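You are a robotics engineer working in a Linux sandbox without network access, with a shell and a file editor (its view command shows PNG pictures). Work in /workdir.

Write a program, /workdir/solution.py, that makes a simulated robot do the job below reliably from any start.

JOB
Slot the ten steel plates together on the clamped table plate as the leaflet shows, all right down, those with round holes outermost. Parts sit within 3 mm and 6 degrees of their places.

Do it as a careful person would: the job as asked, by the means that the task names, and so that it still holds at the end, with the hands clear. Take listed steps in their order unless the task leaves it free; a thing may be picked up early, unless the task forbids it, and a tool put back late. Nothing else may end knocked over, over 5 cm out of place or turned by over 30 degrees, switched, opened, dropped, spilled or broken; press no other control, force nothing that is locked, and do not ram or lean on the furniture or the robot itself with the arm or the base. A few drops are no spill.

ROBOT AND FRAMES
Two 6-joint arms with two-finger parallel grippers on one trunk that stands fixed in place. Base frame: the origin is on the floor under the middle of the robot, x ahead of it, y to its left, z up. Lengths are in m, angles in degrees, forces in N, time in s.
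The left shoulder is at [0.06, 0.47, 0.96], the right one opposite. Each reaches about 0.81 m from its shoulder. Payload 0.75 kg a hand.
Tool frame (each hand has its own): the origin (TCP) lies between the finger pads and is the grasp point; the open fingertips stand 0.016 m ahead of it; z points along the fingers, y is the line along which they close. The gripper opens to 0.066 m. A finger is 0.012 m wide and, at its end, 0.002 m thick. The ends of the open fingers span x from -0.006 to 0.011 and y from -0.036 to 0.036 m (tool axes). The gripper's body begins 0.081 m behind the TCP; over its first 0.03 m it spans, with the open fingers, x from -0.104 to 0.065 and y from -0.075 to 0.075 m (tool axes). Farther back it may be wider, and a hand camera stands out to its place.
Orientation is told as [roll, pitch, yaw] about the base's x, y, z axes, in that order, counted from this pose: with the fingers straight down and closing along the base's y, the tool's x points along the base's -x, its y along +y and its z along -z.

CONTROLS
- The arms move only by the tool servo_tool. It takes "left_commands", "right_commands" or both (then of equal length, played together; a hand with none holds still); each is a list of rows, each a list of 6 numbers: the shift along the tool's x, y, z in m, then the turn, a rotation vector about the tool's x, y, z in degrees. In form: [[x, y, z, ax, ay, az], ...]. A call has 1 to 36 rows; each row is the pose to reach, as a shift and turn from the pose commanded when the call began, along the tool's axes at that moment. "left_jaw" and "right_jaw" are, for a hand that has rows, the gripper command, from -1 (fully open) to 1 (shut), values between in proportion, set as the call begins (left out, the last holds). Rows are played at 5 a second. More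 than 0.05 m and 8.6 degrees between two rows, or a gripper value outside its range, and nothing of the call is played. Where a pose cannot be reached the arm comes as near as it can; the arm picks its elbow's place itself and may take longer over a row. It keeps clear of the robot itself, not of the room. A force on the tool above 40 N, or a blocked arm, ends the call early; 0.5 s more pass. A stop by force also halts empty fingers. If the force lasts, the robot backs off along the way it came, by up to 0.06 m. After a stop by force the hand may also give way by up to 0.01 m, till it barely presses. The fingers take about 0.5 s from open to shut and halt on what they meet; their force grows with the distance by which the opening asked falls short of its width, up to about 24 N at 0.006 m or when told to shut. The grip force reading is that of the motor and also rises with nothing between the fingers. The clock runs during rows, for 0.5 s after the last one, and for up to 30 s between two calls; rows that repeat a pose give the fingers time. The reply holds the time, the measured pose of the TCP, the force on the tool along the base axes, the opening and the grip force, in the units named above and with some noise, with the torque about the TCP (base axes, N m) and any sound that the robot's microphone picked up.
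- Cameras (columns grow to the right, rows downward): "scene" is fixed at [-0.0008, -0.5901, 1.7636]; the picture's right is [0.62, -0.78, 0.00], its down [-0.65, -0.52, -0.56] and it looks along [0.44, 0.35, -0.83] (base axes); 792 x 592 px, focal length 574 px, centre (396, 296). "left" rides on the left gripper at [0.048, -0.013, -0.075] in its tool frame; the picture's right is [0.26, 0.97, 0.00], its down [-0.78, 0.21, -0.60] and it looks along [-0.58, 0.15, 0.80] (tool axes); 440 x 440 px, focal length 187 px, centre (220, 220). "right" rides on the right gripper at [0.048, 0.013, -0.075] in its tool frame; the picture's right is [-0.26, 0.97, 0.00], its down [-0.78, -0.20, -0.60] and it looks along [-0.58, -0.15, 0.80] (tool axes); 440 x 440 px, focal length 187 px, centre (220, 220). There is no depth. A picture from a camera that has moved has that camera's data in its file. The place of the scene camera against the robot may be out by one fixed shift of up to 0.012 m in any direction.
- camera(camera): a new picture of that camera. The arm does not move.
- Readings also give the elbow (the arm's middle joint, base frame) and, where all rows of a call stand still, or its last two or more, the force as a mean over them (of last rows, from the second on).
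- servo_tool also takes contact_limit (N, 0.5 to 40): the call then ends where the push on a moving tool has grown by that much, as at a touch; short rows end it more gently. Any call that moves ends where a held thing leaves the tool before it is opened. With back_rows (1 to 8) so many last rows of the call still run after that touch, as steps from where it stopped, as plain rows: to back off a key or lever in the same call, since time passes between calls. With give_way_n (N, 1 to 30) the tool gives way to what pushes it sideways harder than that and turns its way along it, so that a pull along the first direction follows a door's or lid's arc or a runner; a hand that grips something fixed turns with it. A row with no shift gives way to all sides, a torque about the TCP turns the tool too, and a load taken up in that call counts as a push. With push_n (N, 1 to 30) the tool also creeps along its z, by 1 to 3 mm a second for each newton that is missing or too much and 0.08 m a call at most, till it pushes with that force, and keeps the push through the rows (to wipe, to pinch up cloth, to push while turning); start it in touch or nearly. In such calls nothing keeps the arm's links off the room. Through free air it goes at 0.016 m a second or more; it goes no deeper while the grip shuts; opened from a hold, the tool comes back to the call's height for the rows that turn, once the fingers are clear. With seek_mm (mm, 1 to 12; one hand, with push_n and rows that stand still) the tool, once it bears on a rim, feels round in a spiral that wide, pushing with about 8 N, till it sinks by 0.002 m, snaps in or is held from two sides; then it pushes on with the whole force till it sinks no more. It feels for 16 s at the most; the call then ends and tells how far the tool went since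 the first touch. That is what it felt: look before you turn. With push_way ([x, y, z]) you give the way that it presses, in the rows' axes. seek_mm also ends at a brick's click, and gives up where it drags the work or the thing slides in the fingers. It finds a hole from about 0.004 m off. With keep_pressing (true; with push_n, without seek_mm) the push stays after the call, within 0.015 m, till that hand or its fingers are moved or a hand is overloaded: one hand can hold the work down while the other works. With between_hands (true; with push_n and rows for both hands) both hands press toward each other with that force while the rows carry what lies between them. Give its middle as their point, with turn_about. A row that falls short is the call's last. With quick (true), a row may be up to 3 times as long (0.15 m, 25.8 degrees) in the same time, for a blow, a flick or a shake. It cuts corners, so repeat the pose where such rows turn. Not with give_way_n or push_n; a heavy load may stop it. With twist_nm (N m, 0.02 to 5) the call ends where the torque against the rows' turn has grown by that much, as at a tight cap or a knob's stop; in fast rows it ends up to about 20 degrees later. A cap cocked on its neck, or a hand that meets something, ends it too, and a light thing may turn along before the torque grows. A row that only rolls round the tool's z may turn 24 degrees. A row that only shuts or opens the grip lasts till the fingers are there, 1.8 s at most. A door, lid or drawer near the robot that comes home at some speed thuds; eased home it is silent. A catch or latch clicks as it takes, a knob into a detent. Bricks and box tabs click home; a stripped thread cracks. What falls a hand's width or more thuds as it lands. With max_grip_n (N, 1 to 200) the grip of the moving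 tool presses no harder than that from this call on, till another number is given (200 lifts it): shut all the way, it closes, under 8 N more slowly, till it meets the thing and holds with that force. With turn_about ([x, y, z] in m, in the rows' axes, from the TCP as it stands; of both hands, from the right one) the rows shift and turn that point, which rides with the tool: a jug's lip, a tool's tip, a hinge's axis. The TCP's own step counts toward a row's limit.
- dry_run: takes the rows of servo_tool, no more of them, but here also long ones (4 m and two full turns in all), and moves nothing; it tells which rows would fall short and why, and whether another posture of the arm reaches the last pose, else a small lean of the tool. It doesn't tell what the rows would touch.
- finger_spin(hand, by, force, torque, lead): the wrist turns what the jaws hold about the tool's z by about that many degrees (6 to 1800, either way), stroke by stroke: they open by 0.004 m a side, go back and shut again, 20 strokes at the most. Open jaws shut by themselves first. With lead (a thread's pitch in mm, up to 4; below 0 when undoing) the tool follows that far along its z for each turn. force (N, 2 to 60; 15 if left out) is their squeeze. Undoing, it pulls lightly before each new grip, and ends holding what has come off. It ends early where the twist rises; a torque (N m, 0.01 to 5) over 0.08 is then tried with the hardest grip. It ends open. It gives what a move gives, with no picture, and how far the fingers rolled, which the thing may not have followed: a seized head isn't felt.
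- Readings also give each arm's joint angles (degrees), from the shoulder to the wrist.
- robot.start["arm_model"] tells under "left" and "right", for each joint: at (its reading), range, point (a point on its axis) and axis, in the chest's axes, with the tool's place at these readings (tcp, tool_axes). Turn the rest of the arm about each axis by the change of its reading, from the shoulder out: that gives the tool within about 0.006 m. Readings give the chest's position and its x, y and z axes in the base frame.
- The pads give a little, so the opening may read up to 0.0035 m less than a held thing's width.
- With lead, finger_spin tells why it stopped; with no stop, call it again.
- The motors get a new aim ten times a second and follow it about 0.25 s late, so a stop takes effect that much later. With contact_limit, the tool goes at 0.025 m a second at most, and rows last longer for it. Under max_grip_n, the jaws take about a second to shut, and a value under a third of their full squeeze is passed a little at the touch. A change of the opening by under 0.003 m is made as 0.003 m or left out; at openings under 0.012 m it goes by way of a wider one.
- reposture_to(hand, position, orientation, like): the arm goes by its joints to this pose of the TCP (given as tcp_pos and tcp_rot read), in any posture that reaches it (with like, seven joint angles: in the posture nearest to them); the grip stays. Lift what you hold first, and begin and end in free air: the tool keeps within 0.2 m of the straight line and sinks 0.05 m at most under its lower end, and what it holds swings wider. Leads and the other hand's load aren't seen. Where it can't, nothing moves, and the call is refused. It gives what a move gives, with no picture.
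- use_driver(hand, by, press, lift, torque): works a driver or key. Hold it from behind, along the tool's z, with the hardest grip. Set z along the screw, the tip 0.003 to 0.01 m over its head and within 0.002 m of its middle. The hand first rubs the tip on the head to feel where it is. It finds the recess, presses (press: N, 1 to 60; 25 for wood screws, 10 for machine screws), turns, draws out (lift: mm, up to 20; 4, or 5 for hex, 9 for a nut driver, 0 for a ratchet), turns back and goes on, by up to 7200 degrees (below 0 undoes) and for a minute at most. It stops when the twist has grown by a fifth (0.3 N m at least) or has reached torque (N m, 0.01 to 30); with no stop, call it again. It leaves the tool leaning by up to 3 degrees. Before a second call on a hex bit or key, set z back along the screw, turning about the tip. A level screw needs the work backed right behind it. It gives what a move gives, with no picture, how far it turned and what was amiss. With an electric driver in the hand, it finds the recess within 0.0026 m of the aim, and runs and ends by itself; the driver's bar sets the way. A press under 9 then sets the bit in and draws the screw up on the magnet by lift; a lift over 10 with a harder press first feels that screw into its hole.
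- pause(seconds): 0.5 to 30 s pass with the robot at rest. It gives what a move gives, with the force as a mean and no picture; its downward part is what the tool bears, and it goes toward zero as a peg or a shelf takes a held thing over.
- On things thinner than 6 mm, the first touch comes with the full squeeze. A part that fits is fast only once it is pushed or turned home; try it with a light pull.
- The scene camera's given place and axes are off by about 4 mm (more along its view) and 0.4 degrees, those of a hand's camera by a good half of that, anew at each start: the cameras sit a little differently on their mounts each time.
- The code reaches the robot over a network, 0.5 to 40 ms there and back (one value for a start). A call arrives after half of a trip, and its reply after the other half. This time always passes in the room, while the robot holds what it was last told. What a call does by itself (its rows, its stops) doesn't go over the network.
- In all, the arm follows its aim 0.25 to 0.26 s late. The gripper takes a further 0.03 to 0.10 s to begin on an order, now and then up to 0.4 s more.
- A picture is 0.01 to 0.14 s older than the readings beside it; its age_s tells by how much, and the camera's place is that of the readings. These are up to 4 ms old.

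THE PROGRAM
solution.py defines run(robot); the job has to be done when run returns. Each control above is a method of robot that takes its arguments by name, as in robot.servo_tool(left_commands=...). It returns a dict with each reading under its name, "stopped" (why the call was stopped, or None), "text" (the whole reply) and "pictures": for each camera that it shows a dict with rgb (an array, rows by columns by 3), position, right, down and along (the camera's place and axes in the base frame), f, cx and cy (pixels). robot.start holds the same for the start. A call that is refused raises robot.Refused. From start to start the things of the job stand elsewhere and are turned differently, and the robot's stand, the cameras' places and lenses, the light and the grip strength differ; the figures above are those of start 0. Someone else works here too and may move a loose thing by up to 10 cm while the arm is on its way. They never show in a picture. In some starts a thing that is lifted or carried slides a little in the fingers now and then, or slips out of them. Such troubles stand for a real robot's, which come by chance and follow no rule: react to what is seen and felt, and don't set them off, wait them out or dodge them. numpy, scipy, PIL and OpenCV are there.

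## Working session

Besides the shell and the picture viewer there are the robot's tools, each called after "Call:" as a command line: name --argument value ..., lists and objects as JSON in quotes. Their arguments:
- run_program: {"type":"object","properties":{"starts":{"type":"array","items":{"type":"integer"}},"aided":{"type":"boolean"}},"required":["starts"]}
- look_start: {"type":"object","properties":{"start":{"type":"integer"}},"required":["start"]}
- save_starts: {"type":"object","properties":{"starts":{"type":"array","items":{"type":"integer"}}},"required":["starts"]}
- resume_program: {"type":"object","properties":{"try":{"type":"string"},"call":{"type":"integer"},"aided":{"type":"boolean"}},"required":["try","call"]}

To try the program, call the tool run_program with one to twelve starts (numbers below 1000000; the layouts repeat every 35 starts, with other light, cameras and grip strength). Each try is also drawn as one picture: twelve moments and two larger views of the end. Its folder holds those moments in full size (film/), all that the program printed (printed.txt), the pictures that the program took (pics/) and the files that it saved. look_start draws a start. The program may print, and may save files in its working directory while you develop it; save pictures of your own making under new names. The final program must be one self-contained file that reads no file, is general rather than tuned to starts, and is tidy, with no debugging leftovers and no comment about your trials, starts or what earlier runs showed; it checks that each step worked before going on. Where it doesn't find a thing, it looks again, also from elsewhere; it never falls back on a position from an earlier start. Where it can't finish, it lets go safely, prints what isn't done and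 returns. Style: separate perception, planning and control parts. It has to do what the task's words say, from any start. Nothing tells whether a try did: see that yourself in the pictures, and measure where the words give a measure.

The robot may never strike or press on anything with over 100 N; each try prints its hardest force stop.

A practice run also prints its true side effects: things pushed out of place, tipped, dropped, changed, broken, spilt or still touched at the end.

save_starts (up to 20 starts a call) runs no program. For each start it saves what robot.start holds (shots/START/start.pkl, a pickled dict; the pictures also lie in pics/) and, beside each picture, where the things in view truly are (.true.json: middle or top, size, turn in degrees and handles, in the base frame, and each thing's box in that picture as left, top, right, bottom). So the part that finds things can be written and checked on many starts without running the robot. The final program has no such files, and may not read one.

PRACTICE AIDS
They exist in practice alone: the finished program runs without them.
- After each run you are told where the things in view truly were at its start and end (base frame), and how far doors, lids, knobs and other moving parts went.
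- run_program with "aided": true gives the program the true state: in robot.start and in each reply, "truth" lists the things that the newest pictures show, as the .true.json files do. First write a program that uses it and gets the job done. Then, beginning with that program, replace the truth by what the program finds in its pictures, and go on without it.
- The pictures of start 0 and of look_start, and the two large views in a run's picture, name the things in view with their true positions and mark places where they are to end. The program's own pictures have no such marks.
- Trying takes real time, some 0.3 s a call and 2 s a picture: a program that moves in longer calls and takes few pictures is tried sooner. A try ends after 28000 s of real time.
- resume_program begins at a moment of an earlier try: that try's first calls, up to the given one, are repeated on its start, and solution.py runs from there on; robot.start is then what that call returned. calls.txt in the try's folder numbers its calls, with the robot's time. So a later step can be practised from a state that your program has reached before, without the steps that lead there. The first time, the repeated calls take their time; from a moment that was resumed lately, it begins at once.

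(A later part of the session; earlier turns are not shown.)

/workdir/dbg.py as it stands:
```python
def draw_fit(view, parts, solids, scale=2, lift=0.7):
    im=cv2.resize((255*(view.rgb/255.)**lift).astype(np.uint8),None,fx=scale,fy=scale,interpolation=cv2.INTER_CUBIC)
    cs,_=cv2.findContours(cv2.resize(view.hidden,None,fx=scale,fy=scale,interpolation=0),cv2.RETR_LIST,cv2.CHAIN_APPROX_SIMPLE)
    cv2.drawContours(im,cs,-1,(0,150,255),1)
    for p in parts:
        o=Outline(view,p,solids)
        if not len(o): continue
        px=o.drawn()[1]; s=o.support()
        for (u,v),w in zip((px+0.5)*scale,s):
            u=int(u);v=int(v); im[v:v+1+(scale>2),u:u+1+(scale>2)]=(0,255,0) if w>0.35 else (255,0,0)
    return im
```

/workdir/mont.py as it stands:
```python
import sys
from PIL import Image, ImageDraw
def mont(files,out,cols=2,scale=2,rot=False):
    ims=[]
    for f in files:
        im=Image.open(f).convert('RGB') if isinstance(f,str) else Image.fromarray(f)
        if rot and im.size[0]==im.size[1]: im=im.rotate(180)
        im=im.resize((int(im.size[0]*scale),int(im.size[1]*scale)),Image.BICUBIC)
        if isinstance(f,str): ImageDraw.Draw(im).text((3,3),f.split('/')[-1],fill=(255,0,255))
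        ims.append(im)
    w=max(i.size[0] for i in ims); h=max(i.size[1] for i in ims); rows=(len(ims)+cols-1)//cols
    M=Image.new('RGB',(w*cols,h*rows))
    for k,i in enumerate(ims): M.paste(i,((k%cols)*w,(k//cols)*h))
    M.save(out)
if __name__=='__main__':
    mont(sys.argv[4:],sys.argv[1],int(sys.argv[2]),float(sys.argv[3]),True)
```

```bash
cd /workdir && grep -n "===\|PRINT\|STOPPED\|SURVEY" runs/022_start4/log.txt | cut -c1-200; awk '/=== plate/{c++} c==3' runs/022_start4/log.txt | head -120 | cut -c1-200
```

```text
10:SURVEY False table [ 4.4  3.8 -9.7  0.   0.  -0. ]
26:SURVEY True table [ 4.4  3.8 -9.7  0.   0.  -0. ]
37:=== plate [0.66 0.31 0.74] to [0.61 0.01 0.74] call 37
103:=== plate [0.51 0.31 0.74] to [0.56 0.01 0.74] call 92
155:=== plate [0.61 0.31 0.74] to [0.66 0.01 0.74] call 133
237:PRINT Looking again, since the left hand did not get hold of the plate
250:SURVEY False table [ 4.4  3.8 -9.7  0.   0.  -0. ]
264:SURVEY True table [ 4.4  3.8 -9.7  0.   0.  -0. ]
287:PRINT ValueError('max() iterable argument is empty')
=== plate [0.61 0.31 0.74] to [0.66 0.01 0.74] call 133
> reach_for c133
   go l [-0.1 -0.4  1.3 -0.   0.2  0.1] q [ 5. 50. 60. 29. 73. 84.] F [0.2, -1.2, 2.8] w 0.0197
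#29 c135  l surprise [-0.8 -1.1  0.9 -0.2 -0.4 -0.1] sup 0.60
      plate moved [-0.4  0.4  0.5 -0.4 -0.   0.1] sup [0.5] off [305.2  50.4  -4.8  -0.7  -0.    0.3] tabs [[52.0, -10.8], [52.6, -10.8]]
   go l [-0.1  0.3  0.5 -0.1  0.3  0.3] q [ 5. 52. 61. 29. 70. 83.] F [-0.8, 0.5, 3.1] w 0.0197
#30 c137  l surprise [ 0.3 -0.1 -0.4 -0.1 -0.3  0.3] sup 0.59
      plate moved [-0.2 -0.   0.2 -0.   0.1 -0.3] sup [0.49] off [305.   50.4  -4.6  -0.7   0.1   0. ] tabs [[52.3, -10.5], [52.3, -10.7]]
   go l [ 0.1  0.1 -0.1 -0.   0.1  0.1] q [ 5. 54. 61. 29. 68. 82.] F [-8.5, 1.1, 3.2] w 0.0197
> close_on c138
> carry c139
   go l [ 0.2  0.8 -2.5  0.4  0.5 -0.3] q [ 5. 51. 60. 28. 71. 83.] F [-1.4, 0.5, -10.3] w 0.0038
   go l [ 1.  -0.9  0.2  0.   0.2 -0.2] q [ 5. 46. 57. 28. 77. 87.] F [0.3, -0.4, -9.4] w 0.0038
   go l [ 1.4 -0.8  1.6  0.1  0.1 -0.1] q [ 29.  59.  35.  18.  57. 105.] F [-18.2, 11.1, -2.9] w 0.0038
#31 c145  l surprise [-3.1  0.3  1.7  0.2 -1.2  0.1] sup 0.46 r surprise [ 1.9 -0.3 -0.7  0.2  1.2  0.7] sup 0.49
      plate moved [ 0.2 -0.2 -2.3  4.1 -0.8 -0.1] sup [0.68 0.43] off [ 69.9  -0.1  86.5 -18.   -1.1  -0. ] tabs [[-0.2, 79.2], [0.1, 81.1]]
> set_down c145
   go l [ 1.  -1.2  5.8 -0.3 -0.7 -0.1] q [ 28.  66.  32.  22.  55. 102.] F [-4.1, 2.0, -0.8] w 0.0038
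#32 c148  l surprise [-0.5 -0.5  2.9  0.2 -2.   0.2] sup 0.43 r surprise [-1.7  1.6 -2.8  0.3 -3.2 -0. ] sup 0.48
      plate moved [ 0.3  0.1 -3.1  0.   0.4 -0. ] sup [0.8  0.46] off [ 68.5  -3.8  28.9 -17.1   0.5  -0.1] tabs [[-3.5, 23.0], [-3.7, 22.1]]
   go l [ 2.1 -1.9  5.6 -0.4 -0.4  0.1] q [ 28.  66.  34.  22.  53. 102.] F [7.1, -3.5, -1.7] w 0.0038
> creep c149
     nudge [ 1.1 -1.1  2.8 -0.3 -0.2  0.2] F [7.6, -4.0, -1.8]
     nudge [ 0.5 -0.4 -0.5  0.  -0.2 -0.2] F [4.9, -3.6, -2.0]
     nudge [ 0.5 -0.4 -0.5  0.  -0.2 -0.2] F [2.2, -1.1, -2.8]
     nudge [-0.5  0.4 -2.2  0.2  0.1  0.1] F [8.6, -4.8, -3.2]
     nudge [-1.2  0.8 -2.2  0.4  0.7  0.1] F [-15.0, 8.5, -2.9]
     nudge [ 0.4 -0.3  2.   0.1  0.1  0. ] F [-16.9, 8.0, -3.8]
   go l [ 3.   1.8 -1.   0.2  1.4 -0.1] q [ 28.  66.  37.  22.  51. 101.] F [2.7, -1.4, 0.3] w 0.0038
> shift_grip c156
#33 c158  l surprise [ 2.9 -0.  -3.2 -0.5  2.  -0.1] sup 0.46 r surprise [ 0.5  0.5 -1.1 -0.3 -0.4 -0.2] sup 0.47
      plate moved [-0.7 -0.1  0.5 -0.   0.3 -0.2] sup [0.76 0.4 ] off [ 70.8  -2.7   1.6 -13.6   0.6  -0.3] tabs [[-1.9, -4.3], [-2.5, -5.2]]
> let_go c158
   go l [ 0.4  0.2  1.4  0.4  0.4 -0.2] q [ 29.  66.  37.  18.  47. 112.] F [-2.4, 2.1, 1.9] w 0.013
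#34 c162  l surprise [ 0.5  0.2  0.1  0.7  0.6 -0. ] sup 0.47 r surprise [-0.1  0.2 -0.1 -0.1 -0.2 -0.1] sup 0.47
      plate moved [ 0.2  0.3 -1.5 -3.7 -0.2 -0.1] sup [0.43 0.51] off [ 70.9  -3.3   4.7 -12.7  -0.2  -0.5] tabs [[-2.2, -1.8], [-3.1, -1.4]]
   go l [-0.3 -1.4 -0.3  0.3 -0.1 -0.1] q [ 25.  66.  37.  23.  54. 108.] F [-1.9, -1.1, -3.5] w 0.013
#35 c165  l surprise [ 0.8 -1.3 -0.8 -0.4  0.4 -0.2] sup 0.44 r surprise [-0.4 -0.2  0.4  0.2 -0.   0.2] sup 0.47
      plate moved [ 4.1  1.2 -1.6 -3.8  0.1 -1.1] sup [0.62 0.46] off [ 75.   -2.8   4.4 -12.8   0.   -1.6] tabs [[-0.8, -2.0], [-3.6, -1.7]]
   go l [ 1.7 -1.1  3.9  0.1 -0.3 -0.4] q [ 20.  66.  36.  26.  61. 104.] F [-7.2, 1.3, -3.5] w 0.013
     nudge [ 1.4 -1.1  1.2 -0.2 -0.1  0. ] F [17.7, -6.7, -3.0]
#36 c169  l surprise [ 0.4 -0.6  1.2  0.5  0.1 -0. ] sup 0.47 r surprise [-0.2 -0.1  0.1  0.  -0.1  0. ] sup 0.47
      plate moved [ 2.3  0.5 -0.9 -1.6  0.1 -0.9] sup [0.6  0.43] off [ 77.3  -2.9   5.2 -10.6   0.2  -2.5] tabs [[0.1, -1.0], [-4.2, -1.0]]
   go l [ 1.1 -2.   8.6 -0.3 -0.4 -0.2] q [19. 66. 34. 26. 64. 94.] F [-5.3, 0.7, -4.1] w 0.013
     nudge [ 3.1 -0.2 10.6 -0.4 -0.7 -0.1] F [-6.5, 1.1, -3.6]
     nudge [ 3.6  0.3 10.6 -0.3 -0.8  0.1] F [9.0, -2.9, -2.5]
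     nudge [ 3.7  0.7  6.  -0.2 -0.8  0.5] F [19.6, -7.0, -3.3]
     nudge [ 3.5  0.3  5.9 -0.2 -0.8  0.4] F [4.1, -1.9, -4.4]
     nudge [ 1.6 -0.5  5.3 -0.2 -0.7 -0. ] F [3.3, -2.7, -4.1]
> close_on c175
#37 c178  l surprise [ 0.8  0.1 -1.2 -0.8  0.4 -0.3] sup 0.47 r surprise [ 0.2  0.1 -0.4 -0.  -0.2 -0. ] sup 0.47
      plate moved [ 1.7  2.9 -5.5  3.5 -0.8 -0.2] sup [0.65 0.37] off [78.3 -4.7  1.2 -8.   0.1 -3.3] tabs [[-0.6, -5.2], [-6.4, -4.9]]
> slide_home c178
   go l [ 2.5  0.9  3.   0.2 -0.4 -0.1] q [ 23.  66.  33.  24.  62. 101.] F [11.7, -3.8, -4.3] w 0.0035
   go l [1.7 4.1 0.  0.3 0.5 0.7] q [ 27.  66.  34.  22.  56. 103.] F [-9.7, 6.4, 1.2] w 0.0035
#38 c182  l surprise [-1.1 -1.6 -1.6 -0.2  0.4  0.2] sup 0.43 r surprise [ 0.5  0.4 -0.9 -0.3 -0.1 -0.2] sup 0.46
      plate moved [ 1.8 -0.5 -2.2  0.3 -1.4  0.5] sup [0.75 0.38] off [ 10.1  -3.    2.2 -10.3  -1.6   1.5] tabs [[-3.5, -5.3], [-0.7, -2.8]]
> drag_in c182
> creep c182
     nudge [-1.3  3.1  3.6  1.4  1.3  0.6] F [-1.1, 1.9, 0.4]
     nudge [-1.2  2.9  3.1  1.4  1.3  0.5] F [4.3, -0.5, 1.0]
     nudge [-1.7  1.6  1.1  0.8  1.3  0.6] F [6.8, -3.4, 2.1]
> creep c185
   go l [ 1.   2.4 -0.8  0.3  0.4 -0.2] q [ 27.  66.  35.  24.  54. 100.] F [-19.9, 9.4, 1.9] w 0.0035
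#39 c188  l surprise [ 0.1 -0.8 -0.3  0.1 -0.1  0.2] sup 0.43 r surprise [ 0.1  0.3 -0.2 -0.1 -0.1 -0.1] sup 0.46
      plate moved [ 0.2  0.3 -0.4  0.  -0.  -0.1] sup [0.75 0.37] off [  2.1   0.7   0.4 -11.5  -0.4  -0.2] tabs [[1.6, -6.3], [1.4, -5.5]]
> let_go c188
> stand_up c189
   go l [ 0.2 -1.2  2.3 -0.1  0.3 -0.3] q [28. 66. 36. 21. 49. 99.] F [-6.4, 3.1, 2.0] w 0.0138
#40 c192  l surprise [ 0.2  0.8 -0.6 -0.   0.1  0.4] sup 0.48 r surprise [ 0.1  0.2 -0.3 -0.1 -0.1 -0.1] sup 0.45
      plate moved [ 2.4  7.3 -4.7 -9.9  0.5 -5.4] sup [0.56 0.35] off [ 2.4  7.3 -4.7 -9.9  0.5 -5.4] tabs [[12.9, -10.9], [3.5, -10.9]]
   go l [ 1.  -0.7  4.   0.1 -0.3 -0.1] q [28. 66. 37. 21. 47. 98.] F [3.8, -2.3, 0.5] w 0.0138
     nudge [-0.6 -0.1 -0.8  0.1 -0.1  0. ] F [6.6, -4.0, 1.5]
#41 c196  l surprise [ 0.9  0.5 -1.   0.   0.4  0. ] sup 0.51 r surprise [-0.   0.2 -0.1 -0.1 -0.1 -0.1] sup 0.46
      plate moved [  2.7   3.5   0.3 -10.6   0.6  -5.3] sup [0.66 0.39] off [  2.7   3.5   0.3 -10.6   0.6  -5.3] tabs [[9.0, -5.9], [-0.3, -6.1]]
   go l [-0.4 -0.2  0.5  0.1  0.3 -0.1] q [28. 66. 37. 21. 45. 97.] F [-3.1, 1.4, 2.0] w 0.0138
#42 c199  l surprise [-0.   0.4 -0.5  0.   0.1  0. ] sup 0.53 r surprise [ 0.2  0.2 -0.4 -0.1 -0.1 -0.1] sup 0.46
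      plate moved [  1.8  -3.9   2.4 -10.8   0.6  -4.9] sup [0.5  0.43] off [  1.8  -3.9   2.4 -10.8   0.6  -4.9] tabs [[1.3, -3.7], [-7.4, -4.0]]
   go l [1.1 1.1 0.2 0.  0.  0.1] q [28. 66. 38. 21. 42. 96.] F [2.3, -0.3, 0.9] w 0.0136
#43 c202  l surprise [-0.   0.5 -0.6  0.1  0.1  0.1] sup 0.57 r surprise [-0.   0.1 -0.1  0.  -0.1 -0. ] sup 0.45
      plate moved [ 1.5 -4.6  2.7  2.1  0.4 -4.5] sup [0.62 0.41] off [ 1.5 -4.6  2.7  2.1  0.4 -4.5] tabs [[1.5, -2.8], [-6.3, -3.6]]
> close_on c202
PRINT Looking again, since the left hand did not get hold of the plate
> retreat c204
   go r [-0.9  0.6  0.3  0.2  0.4  0. ] q [ 47.  51.  51. -35.  49.  51.] F [-0.9, -0.6, -5.3] w 0.0659
> retreat c206
   go l [ 1.7 -0.6  2.9  0.   0.5  0.1] q [ 28.  61.  30.  17.  56. 103.] F [-3.4, 1.8, -5.5] w 0.0195
> find_plates c209
#44 c211  l surprise [-11.1  -1.2  -1.6   0.2  -3.   -0.8] sup 0.44
#45 c213  l surprise [-1.4  0.9 -2.7  0.2 -0.3  0.4] sup 0.39
#46 c215 DROPPED VIEW 
#47 c217  l surprise [-2.6 -1.6 -3.4  0.5 -0.8  0.1] sup 0.39
#48 c220  r surprise [-4.5 -2.1  4.6  0.4  0.2  0. ] sup 0.46
#49 c222  r surprise [-1.6 -3.1 -2.7 -0.  -0.1 -0.2] sup 0.36
#50 c224  r surprise [ 0.4 -1.3  2.3  0.4  0.5 -0.1] sup 0.42
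SURVEY False table [ 4.4  3.8 -9.7  0.   0.  -0. ]
    0.27 True [553.6 309.4 747.8] yaw 90.1 holes 0.55 [0.54 0.61 0.55 0.   0.   0.  ]
    0.17 True [ 578.6 -278.8  749.8] yaw 0.3 holes 0.37 [0.   0.   0.   0.46 0.49 0.5 ]
    0.17 False [ 579.  -417.5  750.9] yaw 0.0 holes 0.11 [0.   0.   0.   0.48 0.49 0.39]
    0.17 False [ 578.6 -232.2  751. ] yaw 0.3 holes 0.06 [0.   0.   0.   0.63 0.35 0.44]
    0.17 False [ 578.5 -325.   750.3] yaw 0.0 holes 0.12 [0.   0.   0.   0.43 0.44 0.39]
    0.17 True [ 578.6 -371.1  750.5] yaw -0.0 holes 0.36 [0.   0.   0.   0.46 0.49 0.39]
    0.17 False [ 579.1 -186.4  750.9] yaw 0.2 holes 0.13 [0.39 0.   0.   0.43 0.29 0.5 ]
#51 c227  l surprise [-0.2 -2.1 -2.5 -0.5 -1.5 -0.2] sup 0.51
#52 c229 DROPPED VIEW 
#53 c231  l surprise [-1.4 -0.6 -2.  -0.1 -0.2 -0.2] sup 0.57
#54 c234  r surprise [-1.  -1.7  0.6  0.2 -0.5 -0.1] sup 0.48
#55 c236  r surprise [-1.6  0.2  2.8 -0.2  0.2 -0. ] sup 0.44
#56 c238  r surprise [-1.7 -2.1  1.2  0.3 -0.  -0. ] sup 0.48
SURVEY True table [ 4.4  3.8 -9.7  0.   0.  -0. ]
    0.27 False [553.2 309.8 748.7] yaw 90.1 holes 0.60 [0.54 0.62 0.55 0.   0.   0.   0.63 0.58 0.   0.   0.  ]
    0.27 False [ 702.3 -109.2  751. ] yaw 86.7 holes 0.18 [0.39 0.22 0.   0.21 0.19 0.31 0.   0.   0.27 0.18 0.35]
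    0.17 False [ 577.1 -416.6  751.9] yaw -0.4 holes 0.11 [0.   0.   0.   0.47 0.49 0.4  0.   0.   0.49 0.47 0.39]
    0.17 True [ 577.1 -370.5  751.6] yaw -0.3 holes 0.37 [0.   0.   0.   0.45 0.48 0.41 0.   0.   0.53 0.49 0.39]
    0.17 True [ 577.3 -278.2  751.3] yaw -0.0 holes 0.38 [0.   0.   0.   0.45 0.44 0.5  0.   0.   0.45 0.4  0.54]
    0.17 False [ 577.6 -232.1  750.8] yaw 0.1 holes 0.03 [0.   0.   0.   0.61 0.35 0.45 0.   0.   0.46 0.46 0.47]
    0.17 False [ 577.  -323.9  751.7] yaw -0.2 holes 0.09 [0.   0.   0.   0.43 0.44 0.39 0.   0.   0.69 0.36 0.39]
    0.17 False [ 577.8 -186.2  750.7] yaw 0.0 holes 0.11 [0.11 0.   0.   0.45 0.38 0.49 0.   0.   0.44 0.59 0.48]
Traceback (most recent call last):
  File "solution.py", line 1804, in run
```

```bash
cd /workdir && python3 mont.py v/a.png 2 0.9 runs/022_start4/f031_left.jpg runs/022_start4/f031_right.jpg runs/022_start4/f036_left.jpg runs/022_start4/f036_right.jpg && cat off.py
```

```text
import pickle,sys
src=''.join(open('src/%s.py'%n).read() for n in 'a_head b_track c_arm d_sight e_plan f_job g_main'.split())
exec(src)
np.set_printoptions(suppress=True,linewidth=200,precision=2)
class Fake:
    def __init__(s,n): s.start=pickle.load(open('shots/%d/start.pkl'%n,'rb'))
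exec(open('dbg.py').read())
TRUE=[((x,0.31,0.748),90,LONG,h) for x,h in zip((0.502,0.554,0.606,0.658),(0,1,1,0))]+[((0.58,-0.185-0.046*k,0.748),0,SHORT,int(k in (2,4))) for k in range(6)]
class Replay:
    def __init__(s,d): s.start,s.calls=pickle.load(open(d+'/replay.pkl','rb')); s.k=0
    def camera(s,camera):
        p=dict(s.calls[s.k][2]['pictures'][camera]); p['rgb']=cv2.imdecode(p['rgb'],1); return dict(pictures={camera:p})
```

View /workdir/v/a.png

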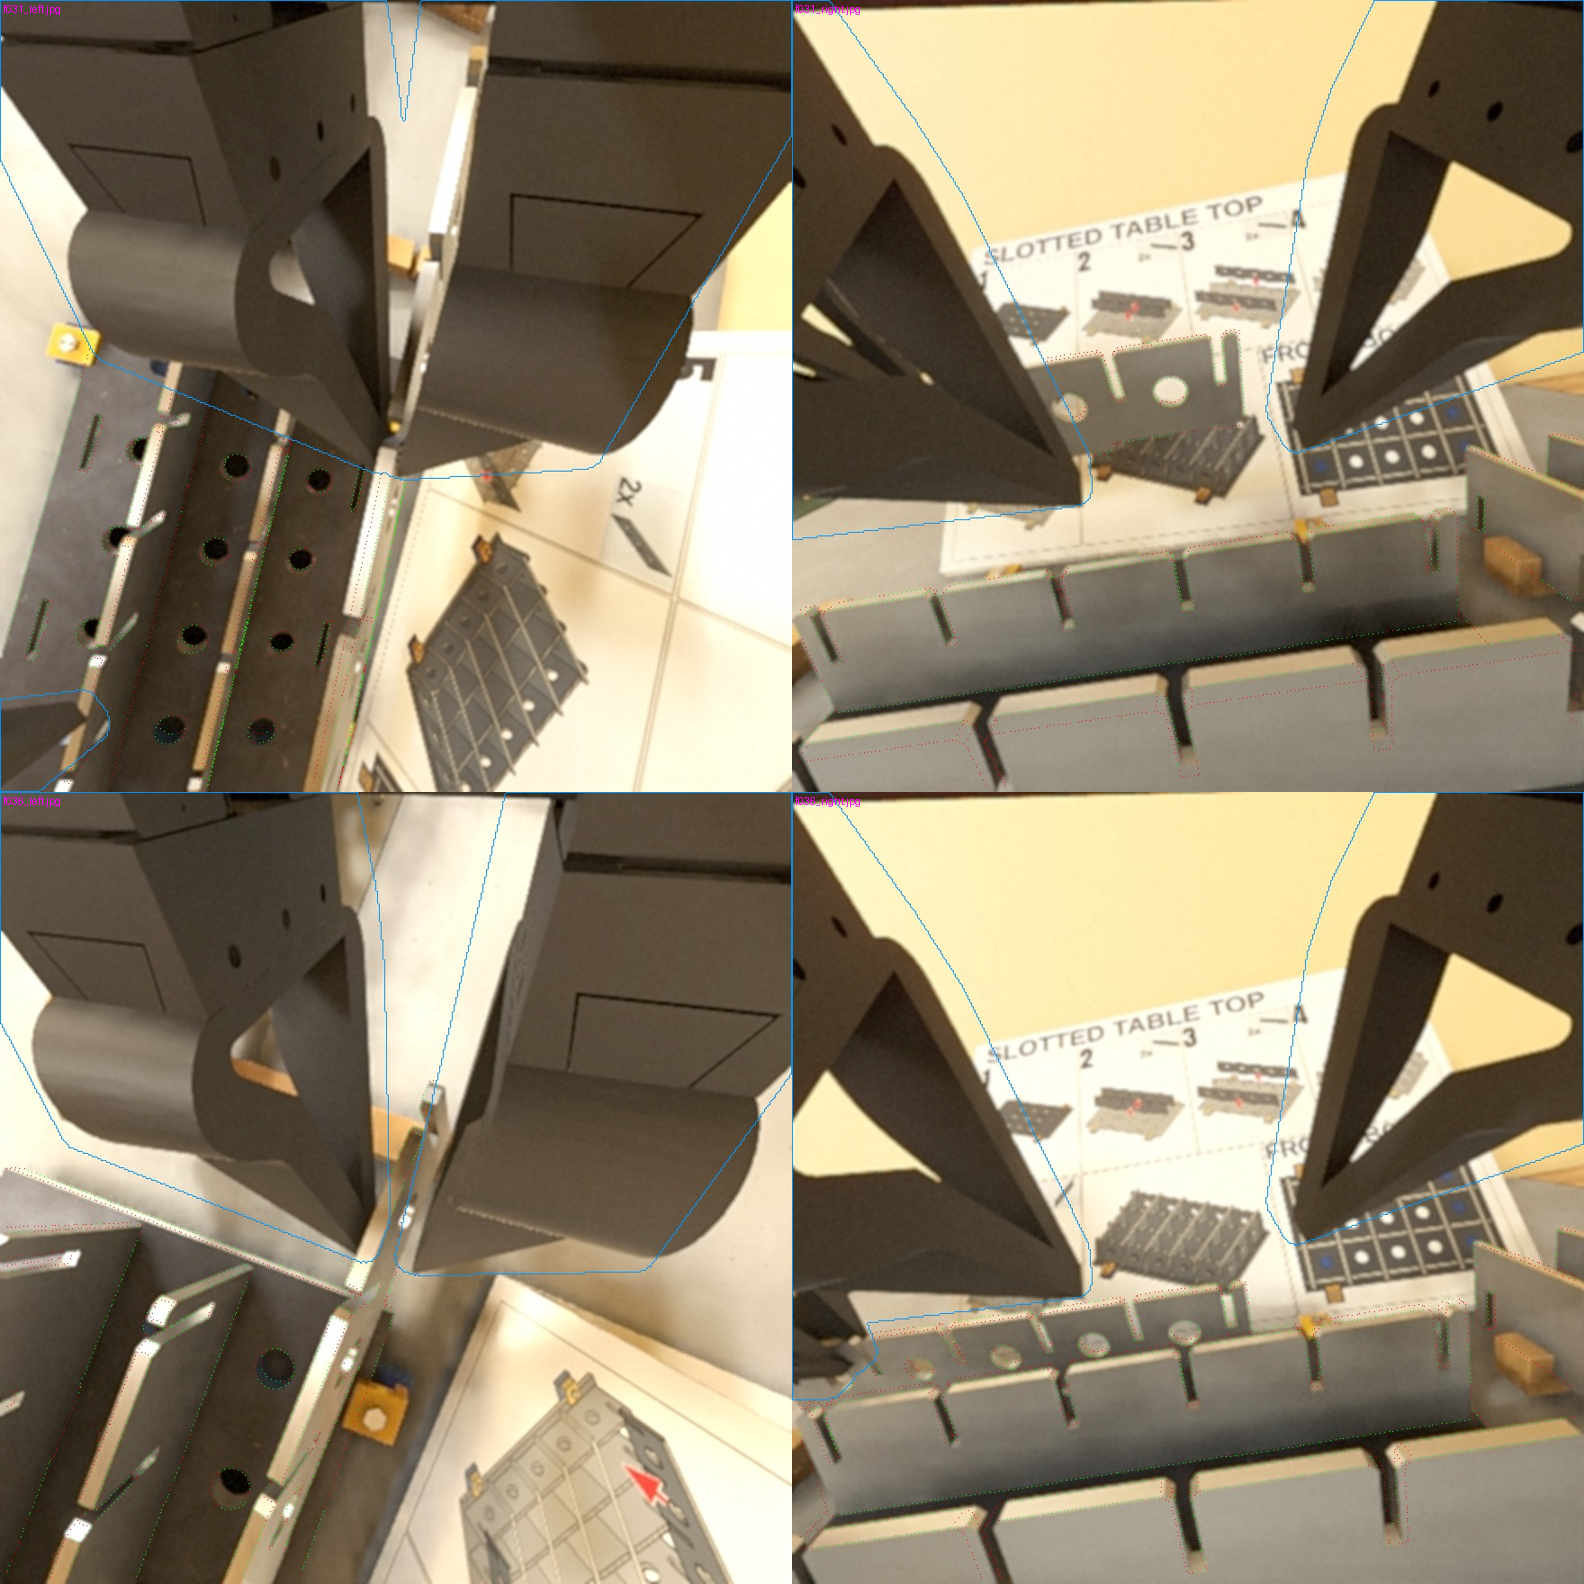

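```bash
cd /workdir && sed -n 37,154p runs/022_start4/log.txt | grep -v nudge | cut -c1-200; grep LEANS runs/022_*/log.txt
```

```text
=== plate [0.66 0.31 0.74] to [0.61 0.01 0.74] call 37
> reach_for c37
   go l [-0.3  0.3 -0.4  0.1  0.  -0. ] q [ 5. 61. 38. 29. 74. 85.] F [-19.2, 1.8, 1.2] w 0.0203
#14 c40  l surprise [18.   2.5  9.  -1.3 -3.4  0.6] sup 0.49
      plate moved [ 0.   0.4  0.3  0.2 -0.1  0.1] sup [0.55] off [305.7 -51.8  -4.8  -0.2  -0.1   0.2] tabs [[-50.0, -10.9], [-49.7, -10.8]]
   go l [ 0.5  0.4 -1.2 -0.1  0.3  0. ] q [ 6. 64. 36. 27. 77. 88.] F [6.4, -0.9, 2.4] w 0.0203
#15 c42  l surprise [ 1.5 -1.   0.8 -0.4 -0.4  0. ] sup 0.47
      plate moved [ 0.1  1.   0.7  1.2  0.  -0. ] sup [0.58] off [305.7 -50.8  -4.2   1.   -0.1   0.2] tabs [[-48.9, -10.2], [-48.5, -10.1]]
   go l [-0.6 -0.  -1.4  0.1  0.  -0.3] q [ 6. 66. 37. 27. 75. 87.] F [-8.3, 0.8, 3.1] w 0.0203
> close_on c43
> carry c44
   go l [-3.3 -1.1 -3.7  0.5  0.6 -0.2] q [ 6. 66. 31. 27. 82. 91.] F [-4.5, 0.7, -8.6] w 0.0037
   go l [ 0.4  0.4 -4.9 -0.   0.3 -0.1] q [ 5. 67. 22. 27. 89. 94.] F [0.3, -0.7, -10.0] w 0.0037
   go l [ 0.6 -0.1 -3.4  0.1 -0.1 -0.3] q [ 20.  67.  21.  25.  80. 106.] F [20.9, -6.8, -7.2] w 0.0037
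   go l [-1.5 -0.1 -9.4  0.2  0.4 -0.3] q [ 37.  68.  23.  14.  59. 115.] F [9.2, -5.6, -3.9] w 0.0037
#16 c51  l surprise [ 9.3  2.2  1.6 -0.3  0.3 -0.2] sup 0.59 r surprise [-0.7 -1.   2.8  1.3  0.9  0.3] sup 0.52
      plate moved [-0.1 -2.   1.7 -0.2 -1.   0.1] sup [0.6  0.55] off [  1.8  -8.4  60.2 -19.4  -0.9  -0.1] tabs [[-8.6, 53.2], [-8.5, 54.7]]
> set_down c51
   go l [ 3.  -2.1 12.5 -0.6 -1.1  0.1] q [ 37.  67.  31.  17.  52. 113.] F [3.5, -1.9, 0.1] w 0.0037
#17 c54  l surprise [ 2.9  0.7 -0.7 -0.1  0.5  0.3] sup 0.60 r surprise [-0.   0.2 -0.1  0.  -0.  -0. ] sup 0.53
      plate moved [-0.3  0.1 -0.8  0.1  0.3 -0.1] sup [0.59 0.54] off [ -2.1  -6.6  33.7 -18.8   0.9   0.4] tabs [[-6.8, 28.2], [-6.5, 26.5]]
   go l [ 0.9 -0.4  1.1 -0.5 -0.1  0.4] q [ 37.  66.  35.  17.  48. 112.] F [8.7, -6.2, -4.0] w 0.0037
> creep c55
   go l [-2.3 -0.8  0.4 -0.1  0.  -0.1] q [ 37.  66.  36.  17.  47. 112.] F [-8.2, 6.3, 0.5] w 0.0037
> drag_in c62
> creep c62
> creep c67
   go l [-2.9 -3.   2.1 -0.  -0.1 -0.6] q [ 38.  66.  37.  17.  47. 111.] F [9.3, -7.0, 7.2] w 0.0037
#18 c78  l surprise [5.  0.9 0.5 0.3 0.3 0.5] sup 0.54 r surprise [-0.7  0.3  0.   0.  -0.1 -0. ] sup 0.52
      plate moved [ 1.7  0.3 -0.9  0.3 -0.8 -0.2] sup [0.64 0.58] off [ -0.2   1.2   4.3 -19.1  -1.1  -0.3] tabs [[1.2, -3.0], [1.0, -1.0]]
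> creep c78
   go l [ 0.4  0.7 -0.1  0.5  0.1  0. ] q [ 37.  67.  37.  18.  47. 111.] F [-3.5, 2.0, 1.3] w 0.0037
#19 c83  l surprise [ 0.4  0.   0.1 -0.   0.1 -0. ] sup 0.56 r surprise [-0.1  0.2 -0.2 -0.  -0.1 -0. ] sup 0.50
      plate moved [-0.8 -0.1  0.3 -0.2  0.7  0.3] sup [0.64 0.63] off [  0.3   1.3   2.9 -18.2   0.2   0.2] tabs [[1.2, -3.2], [1.4, -3.6]]
> let_go c83
> stand_up c84
   go l [ 0.6 -0.9  2.5 -0.1  0.1 -0.1] q [ 37.  67.  36.  14.  44. 111.] F [-3.5, 2.3, -2.8] w 0.0138
#20 c87  l surprise [ 0.2  0.9 -0.6  0.3 -0.1  0.2] sup 0.54 r surprise [-0. -0. -0.  0. -0.  0.] sup 0.50
      plate moved [ 0.3  0.9  0.6  2.8 -0.1  0.1] sup [0.62 0.63] off [ 0.3  0.9  0.6  2.8 -0.1  0.1] tabs [[3.1, -5.4], [3.3, -5.2]]
> withdraw c87
   go l [-0.4 -0.4 -2.2  0.   0.2 -0.2] q [ 37.  64.  34.  13.  48. 112.] F [-0.7, -0.1, -6.3] w 0.0166
> straighten c88
#21 c90  l surprise [ 2.4  0.   0.7  0.1  1.  -0.8] sup 0.44 r surprise [-0.1  0.1  0.1 -0.  -0.1  0. ] sup 0.49
   LEANS [-1.5]
   go l [ 0.  -1.3  2.3 -0.2  0.3 -0.2] q [ 38.  62.  28.  12.  56. 115.] F [-2.4, 1.7, -4.9] w 0.0166
=== plate [0.51 0.31 0.74] to [0.56 0.01 0.74] call 92
> reach_for c92
   go l [ 1.2 -0.1  1.6  0.  -0.2 -0. ] q [ 7. 31. 95. 33. 56. 77.] F [1.3, -0.9, 3.0] w 0.0197
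#22 c94  l surprise [ 5.6 -1.7 -0.9  0.3 -1.1  2. ] sup 0.62
      plate moved [ 0.   0.  -0.4  0.2  0.1 -0.1] sup [0.59] off [305.4  54.2  -4.9   0.2   0.    0. ] tabs [[56.2, -10.9], [56.2, -10.9]]
   go l [-0.1  0.  -0.   0.1  0.2  0.3] q [ 7. 34. 95. 34. 56. 74.] F [-3.4, 0.1, 2.9] w 0.0197
#23 c96  l surprise [ 1.  -0.7 -0.1  0.3  0.   0.3] sup 0.60
      plate moved [-0.3  0.  -0.7 -0.1  0.1  0. ] sup [0.6] off [305.1  54.2  -5.6   0.1   0.2   0. ] tabs [[56.2, -11.5], [56.2, -11.7]]
   go l [-0.9 -0.4 -1.1 -0.   0.6 -0.1] q [ 7. 37. 95. 35. 54. 72.] F [-2.2, 0.2, 4.0] w 0.0197
> close_on c97
> carry c98
   go l [-2.5  0.8 -0.9  0.1  0.7 -0.6] q [ 7. 33. 95. 34. 57. 74.] F [-0.4, -0.2, -10.8] w 0.0037
   go l [ 0.8 -0.1  0.9  0.1  0.1 -0.1] q [ 7. 27. 93. 31. 64. 80.] F [4.4, -0.7, -9.0] w 0.0037
   go l [ 0.2 -0.9  1.2 -0.1 -0.1 -0. ] q [ 40.  52.  48.  17.  53. 117.] F [-7.7, 6.7, -2.3] w 0.0037
#24 c104  l surprise [ 2.4 -0.1  2.  -0.1  0.7 -0.2] sup 0.55 r surprise [-2.1  0.3 -1.4  0.1  0.4  0.5] sup 0.58
      plate moved [-1.8 -0.2 -0.  -0.4  0.  -0. ] sup [0.59 0.5 ] off [ -3.   -2.1  88.1 -13.7   0.3  -0.2] tabs [[-1.4, 82.0], [-1.7, 81.6]]
> set_down c104
   go l [ 0.8  0.1 -0.4 -0.   0.3 -0.1] q [ 39.  56.  52.  19.  46. 113.] F [-4.6, 3.8, -0.7] w 0.0037
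#25 c107  l surprise [ 2.1 -0.6  0.5  0.6  0.7  0.5] sup 0.56 r surprise [-0.3  0.1 -0.3  0.1 -0.3  0.1] sup 0.53
      plate moved [ 0.2  0.4 -1.1  0.   0.6  0.1] sup [0.61 0.6 ] off [  0.2  -2.6  20.8 -13.    0.    0.4] tabs [[-2.3, 14.6], [-1.7, 14.5]]
   go l [ 2.1 -1.4  3.  -0.2 -0.3  0. ] q [ 40.  56.  53.  19.  43. 112.] F [6.0, -3.4, -1.9] w 0.0037
> creep c108
   go l [ 0.1  1.4 -0.1  0.4 -0.3 -0.3] q [ 40.  56.  55.  19.  42. 112.] F [-3.1, 1.9, -0.4] w 0.0037
> drag_in c117
> creep c117
> creep c121
   go l [-0.5 -0.3 -0.1  0.1 -0.1 -0.4] q [ 40.  56.  56.  19.  41. 111.] F [5.7, -4.8, -4.8] w 0.0037
#26 c124  l surprise [ 1.6 -0.3  0.9  0.3  0.6  0.3] sup 0.56 r surprise [-0.3 -0.1 -0.2  0.  -0.1  0. ] sup 0.55
      plate moved [ 0.4 -0.2 -0.3  0.3  0.  -0.1] sup [0.53 0.61] off [  0.    0.3   3.1 -14.9  -0.4  -0.2] tabs [[0.8, -3.6], [0.6, -2.9]]
> let_go c124
> stand_up c125
   go l [ 0.7 -0.3  1.   0.1  0.2 -0. ] q [ 40.  56.  56.  18.  36. 110.] F [5.3, -3.6, 2.7] w 0.0138
#27 c128  l surprise [ 1.1  0.8 -0.5  0.3  0.2  0.5] sup 0.53 r surprise [-0.4  0.1 -0.2  0.  -0.2 -0. ] sup 0.55
      plate moved [ 0.7  0.1  0.2  2.9 -0.1 -0.1] sup [0.63 0.57] off [ 0.7  0.1  0.2  2.9 -0.1 -0.1] tabs [[2.5, -5.8], [2.3, -5.6]]
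> withdraw c128
   go l [ 0.5 -1.   0.8 -0.2  0.1 -0.1] q [ 40.  53.  55.  16.  41. 113.] F [-0.8, -0.1, -5.8] w 0.0166
> straighten c129
#28 c131  l surprise [ 1.8 -0.5  0.4  0.1  1.1  0. ] sup 0.49 r surprise [-0.3 -0.1  0.3  0.  -0.   0. ] sup 0.52
   LEANS [-1.5  3. ]
   go l [-0.9 -0.5  1.6 -0.1 -0.1 -0.2] q [ 40.  49.  51.  14.  47. 116.] F [-0.6, 0.8, -5.2] w 0.0166
runs/022_start10/log.txt:   LEANS [-0.]
runs/022_start10/log.txt:   LEANS [-0.  -1.5]
runs/022_start11/log.txt:   LEANS [-0.]
runs/022_start11/log.txt:   LEANS [-0. -0.]
runs/022_start25/log.txt:   LEANS [-0.]
runs/022_start25/log.txt:   LEANS [-0. -0.]
runs/022_start25/log.txt:   LEANS [-0. -0. -0.]
runs/022_start25/log.txt:   LEANS [-0. -0. -0. -0.]
runs/022_start4/log.txt:   LEANS [-1.5]
runs/022_start4/log.txt:   LEANS [-1.5  3. ]
runs/022_start9/log.txt:   LEANS [-0.]
runs/022_start9/log.txt:   LEANS [-0. -0.]
runs/022_start9/log.txt:   LEANS [-0. -0. -0.]
runs/022_start9/log.txt:   LEANS [-0. -0. -0. -0.]
```

```bash
cd /workdir && sed -n 1,37p runs/022_start4/log.txt | cut -c1-200; python3 mont.py v/a.png 3 0.6 runs/022_start4/f000_left.jpg runs/022_start4/f001_left.jpg runs/022_start4/f002_left.jpg runs/022_start4/f003_left.jpg runs/022_start4/f014_left.jpg runs/022_start4/f015_left.jpg
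```

```text
> find_plates c5
#0 c7  l surprise [ 2.8  9.7 -9.4 -4.2  2.8 -0.9] sup 0.63
#1 c9  l surprise [-1.6  6.3 -3.2  1.2  0.4  2.7] sup 0.52
#2 c11  l surprise [-28.4  -5.   20.4  -0.3  -0.5   1.4] sup 0.36
#3 c13  l surprise [-0.1 -0.1 -5.6 -0.8  1.5 -0.6] sup 0.50
#4 c16  r surprise [ 2.5 10.7 -5.1  2.6 -0.9 -1.8] sup 0.54
#5 c18  r surprise [-2.8 -0.3 -2.5  1.1  0.2  0.1] sup 0.56
#6 c20  r surprise [ 2.9 -5.9  6.  -3.  -0.1 -2.4] sup 0.45
#7 c22  r surprise [ 2.1 -2.2 -2.5  0.1 -0.5  0.5] sup 0.48
SURVEY False table [ 4.4  3.8 -9.7  0.   0.  -0. ]
    0.27 False [501.4 310.5 749. ] yaw 90.0 holes 0.04 [0.43 0.52 0.36 0.37 0.   0.   0.   0.  ]
    0.27 True [605.4 310.6 749.3] yaw 90.0 holes 0.40 [0.51 0.55 0.36 0.55 0.41 0.   0.   0.  ]
    0.27 True [553.5 310.4 748.9] yaw 90.1 holes 0.50 [0.45 0.59 0.37 0.5  0.   0.   0.   0.  ]
    0.17 True [ 579.3 -277.4  749.3] yaw -179.9 holes 0.44 [0.   0.   0.   0.   0.53 0.48 0.5  0.52]
    0.17 False [ 579.7 -231.6  748.6] yaw -0.0 holes 0.08 [0.   0.   0.   0.   0.4  0.6  0.36 0.47]
    0.17 False [ 579.6 -185.5  748.3] yaw 0.0 holes 0.12 [0.31 0.   0.   0.   0.43 0.43 0.39 0.5 ]
    0.17 False [ 579.3 -323.7  750.1] yaw 179.9 holes 0.10 [0.   0.   0.   0.   0.29 0.45 0.42 0.39]
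    0.17 True [ 579.4 -370.   750.7] yaw -0.1 holes 0.33 [0.   0.   0.   0.   0.32 0.44 0.48 0.38]
    0.17 False [ 579.6 -416.4  751.2] yaw -0.2 holes 0.10 [0.   0.   0.   0.   0.28 0.39 0.48 0.4 ]
#8 c25  l surprise [17.3 -1.4 -3.5 -1.1 -2.2 -0.6] sup 0.56
#9 c27  l surprise [-13.9   1.1  -4.2  -1.1  -5.2   0.3] sup 0.39
#10 c29  l surprise [ 0.4 -1.3 -1.9 -0.3  0.3 -0.2] sup 0.49
#11 c32  r surprise [ 1.3 -0.4  1.7  0.4 -0.9 -0.1] sup 0.50
#12 c34  r surprise [-0.3 -4.3 -2.   0.6  0.3 -0.3] sup 0.48
#13 c36  r surprise [ 0.5  0.2 -0.4 -0.  -0.3 -0.1] sup 0.48
SURVEY True table [ 4.4  3.8 -9.7  0.   0.  -0. ]
    0.27 True [552.8 310.4 749.3] yaw 90.1 holes 0.54 [0.45 0.58 0.36 0.51 0.   0.   0.   0.   0.56 0.5  0.5  0.   0.   0.  ]
    0.27 True [605.  310.6 748.7] yaw 90.2 holes 0.46 [0.54 0.55 0.33 0.52 0.38 0.   0.   0.   0.61 0.43 0.53 0.   0.23 0.  ]
    0.27 False [500.8 310.4 749.4] yaw 90.1 holes 0.03 [0.42 0.51 0.36 0.38 0.   0.   0.   0.   0.51 0.69 0.38 0.   0.   0.  ]
    0.27 False [657.2 310.6 748.9] yaw 90.1 holes 0.09 [0.3  0.39 0.1  0.4  0.37 0.   0.   0.   0.42 0.05 0.38 0.   0.15 0.  ]
    0.17 True [ 579.4 -277.4  748.9] yaw -179.9 holes 0.41 [0.   0.   0.   0.   0.54 0.48 0.5  0.52 0.   0.05 0.   0.48 0.42 0.51]
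    0.17 False [ 579.6 -231.3  748.5] yaw 0.0 holes 0.08 [0.   0.   0.   0.   0.4  0.59 0.36 0.47 0.   0.1  0.   0.43 0.51 0.48]
    0.17 False [ 579.4 -416.2  750.6] yaw 179.9 holes 0.09 [0.   0.   0.   0.   0.28 0.39 0.47 0.41 0.   0.22 0.   0.5  0.47 0.39]
    0.17 True [ 579.4 -369.7  750.3] yaw -0.0 holes 0.35 [0.   0.   0.   0.   0.34 0.43 0.5  0.38 0.   0.24 0.   0.54 0.54 0.38]
    0.17 False [ 579.3 -185.1  749.1] yaw 0.0 holes 0.13 [0.33 0.   0.   0.   0.43 0.47 0.36 0.49 0.   0.28 0.   0.48 0.55 0.48]
    0.17 False [ 579.3 -323.5  749.9] yaw 179.9 holes 0.09 [0.   0.   0.   0.   0.28 0.45 0.42 0.39 0.   0.14 0.   0.62 0.36 0.37]
=== plate [0.66 0.31 0.74] to [0.61 0.01 0.74] call 37
```

View /workdir/v/a.png

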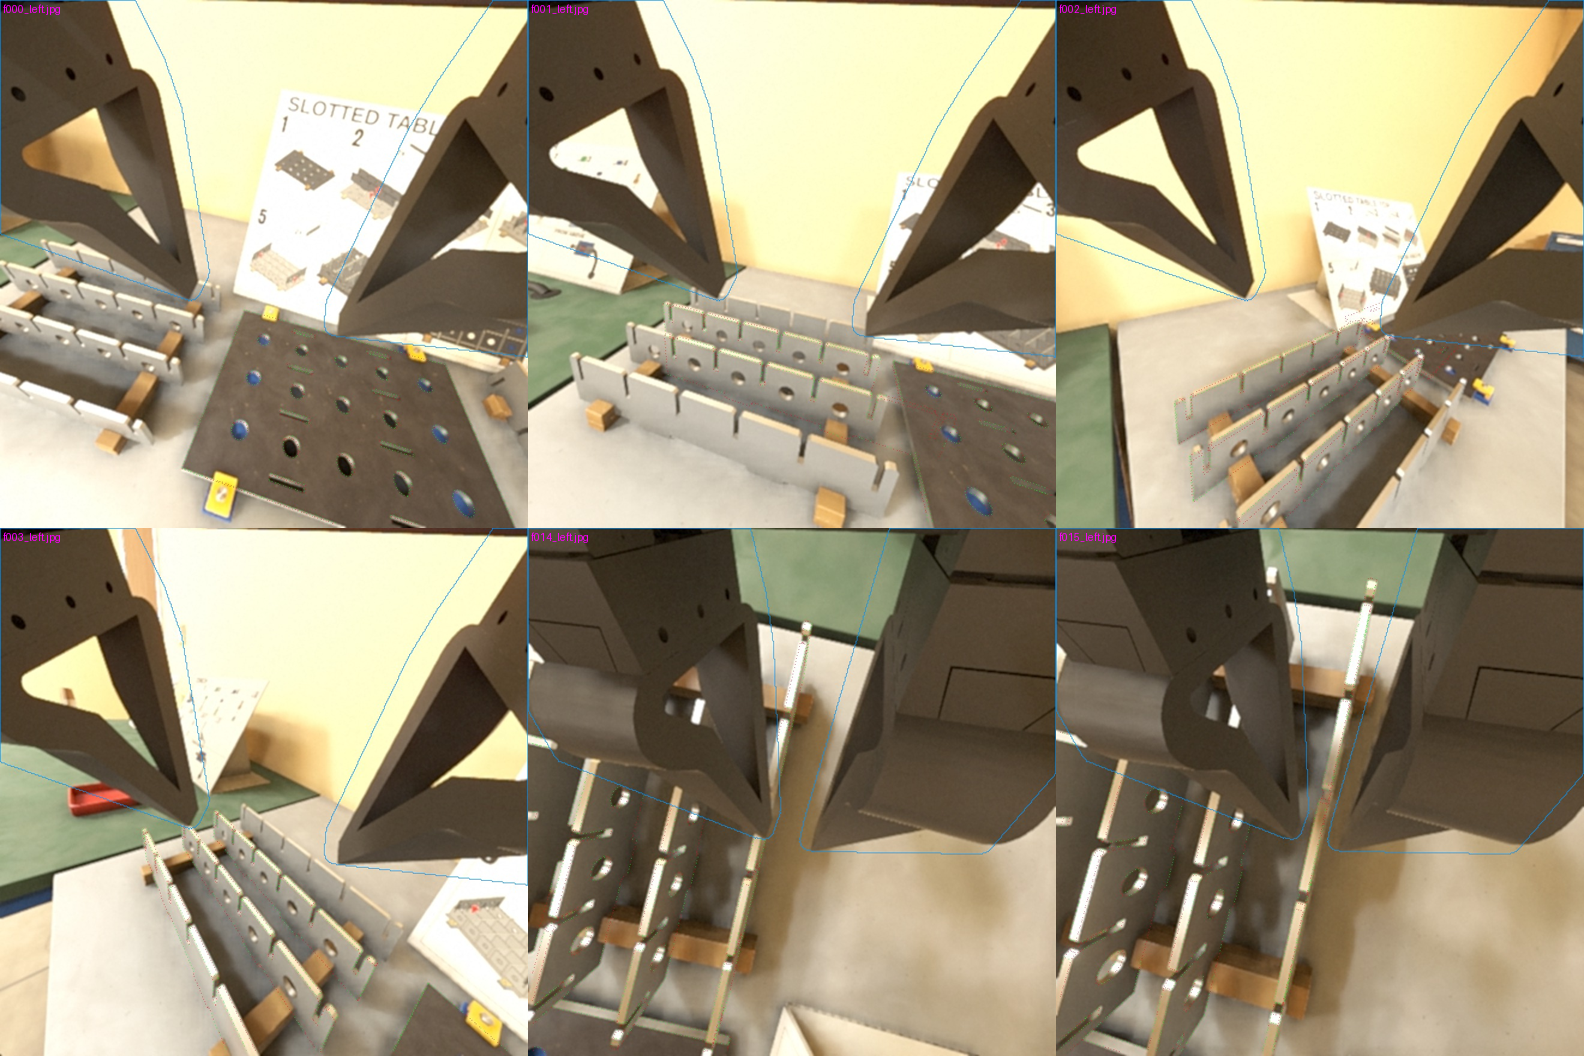

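```bash
cd /workdir && python3 mont.py v/a.png 2 0.8 runs/022_start4/f027_left.jpg runs/022_start4/f027_right.jpg runs/022_start4/f028_left.jpg runs/022_start4/f028_right.jpg
```

```text
(no output)
```

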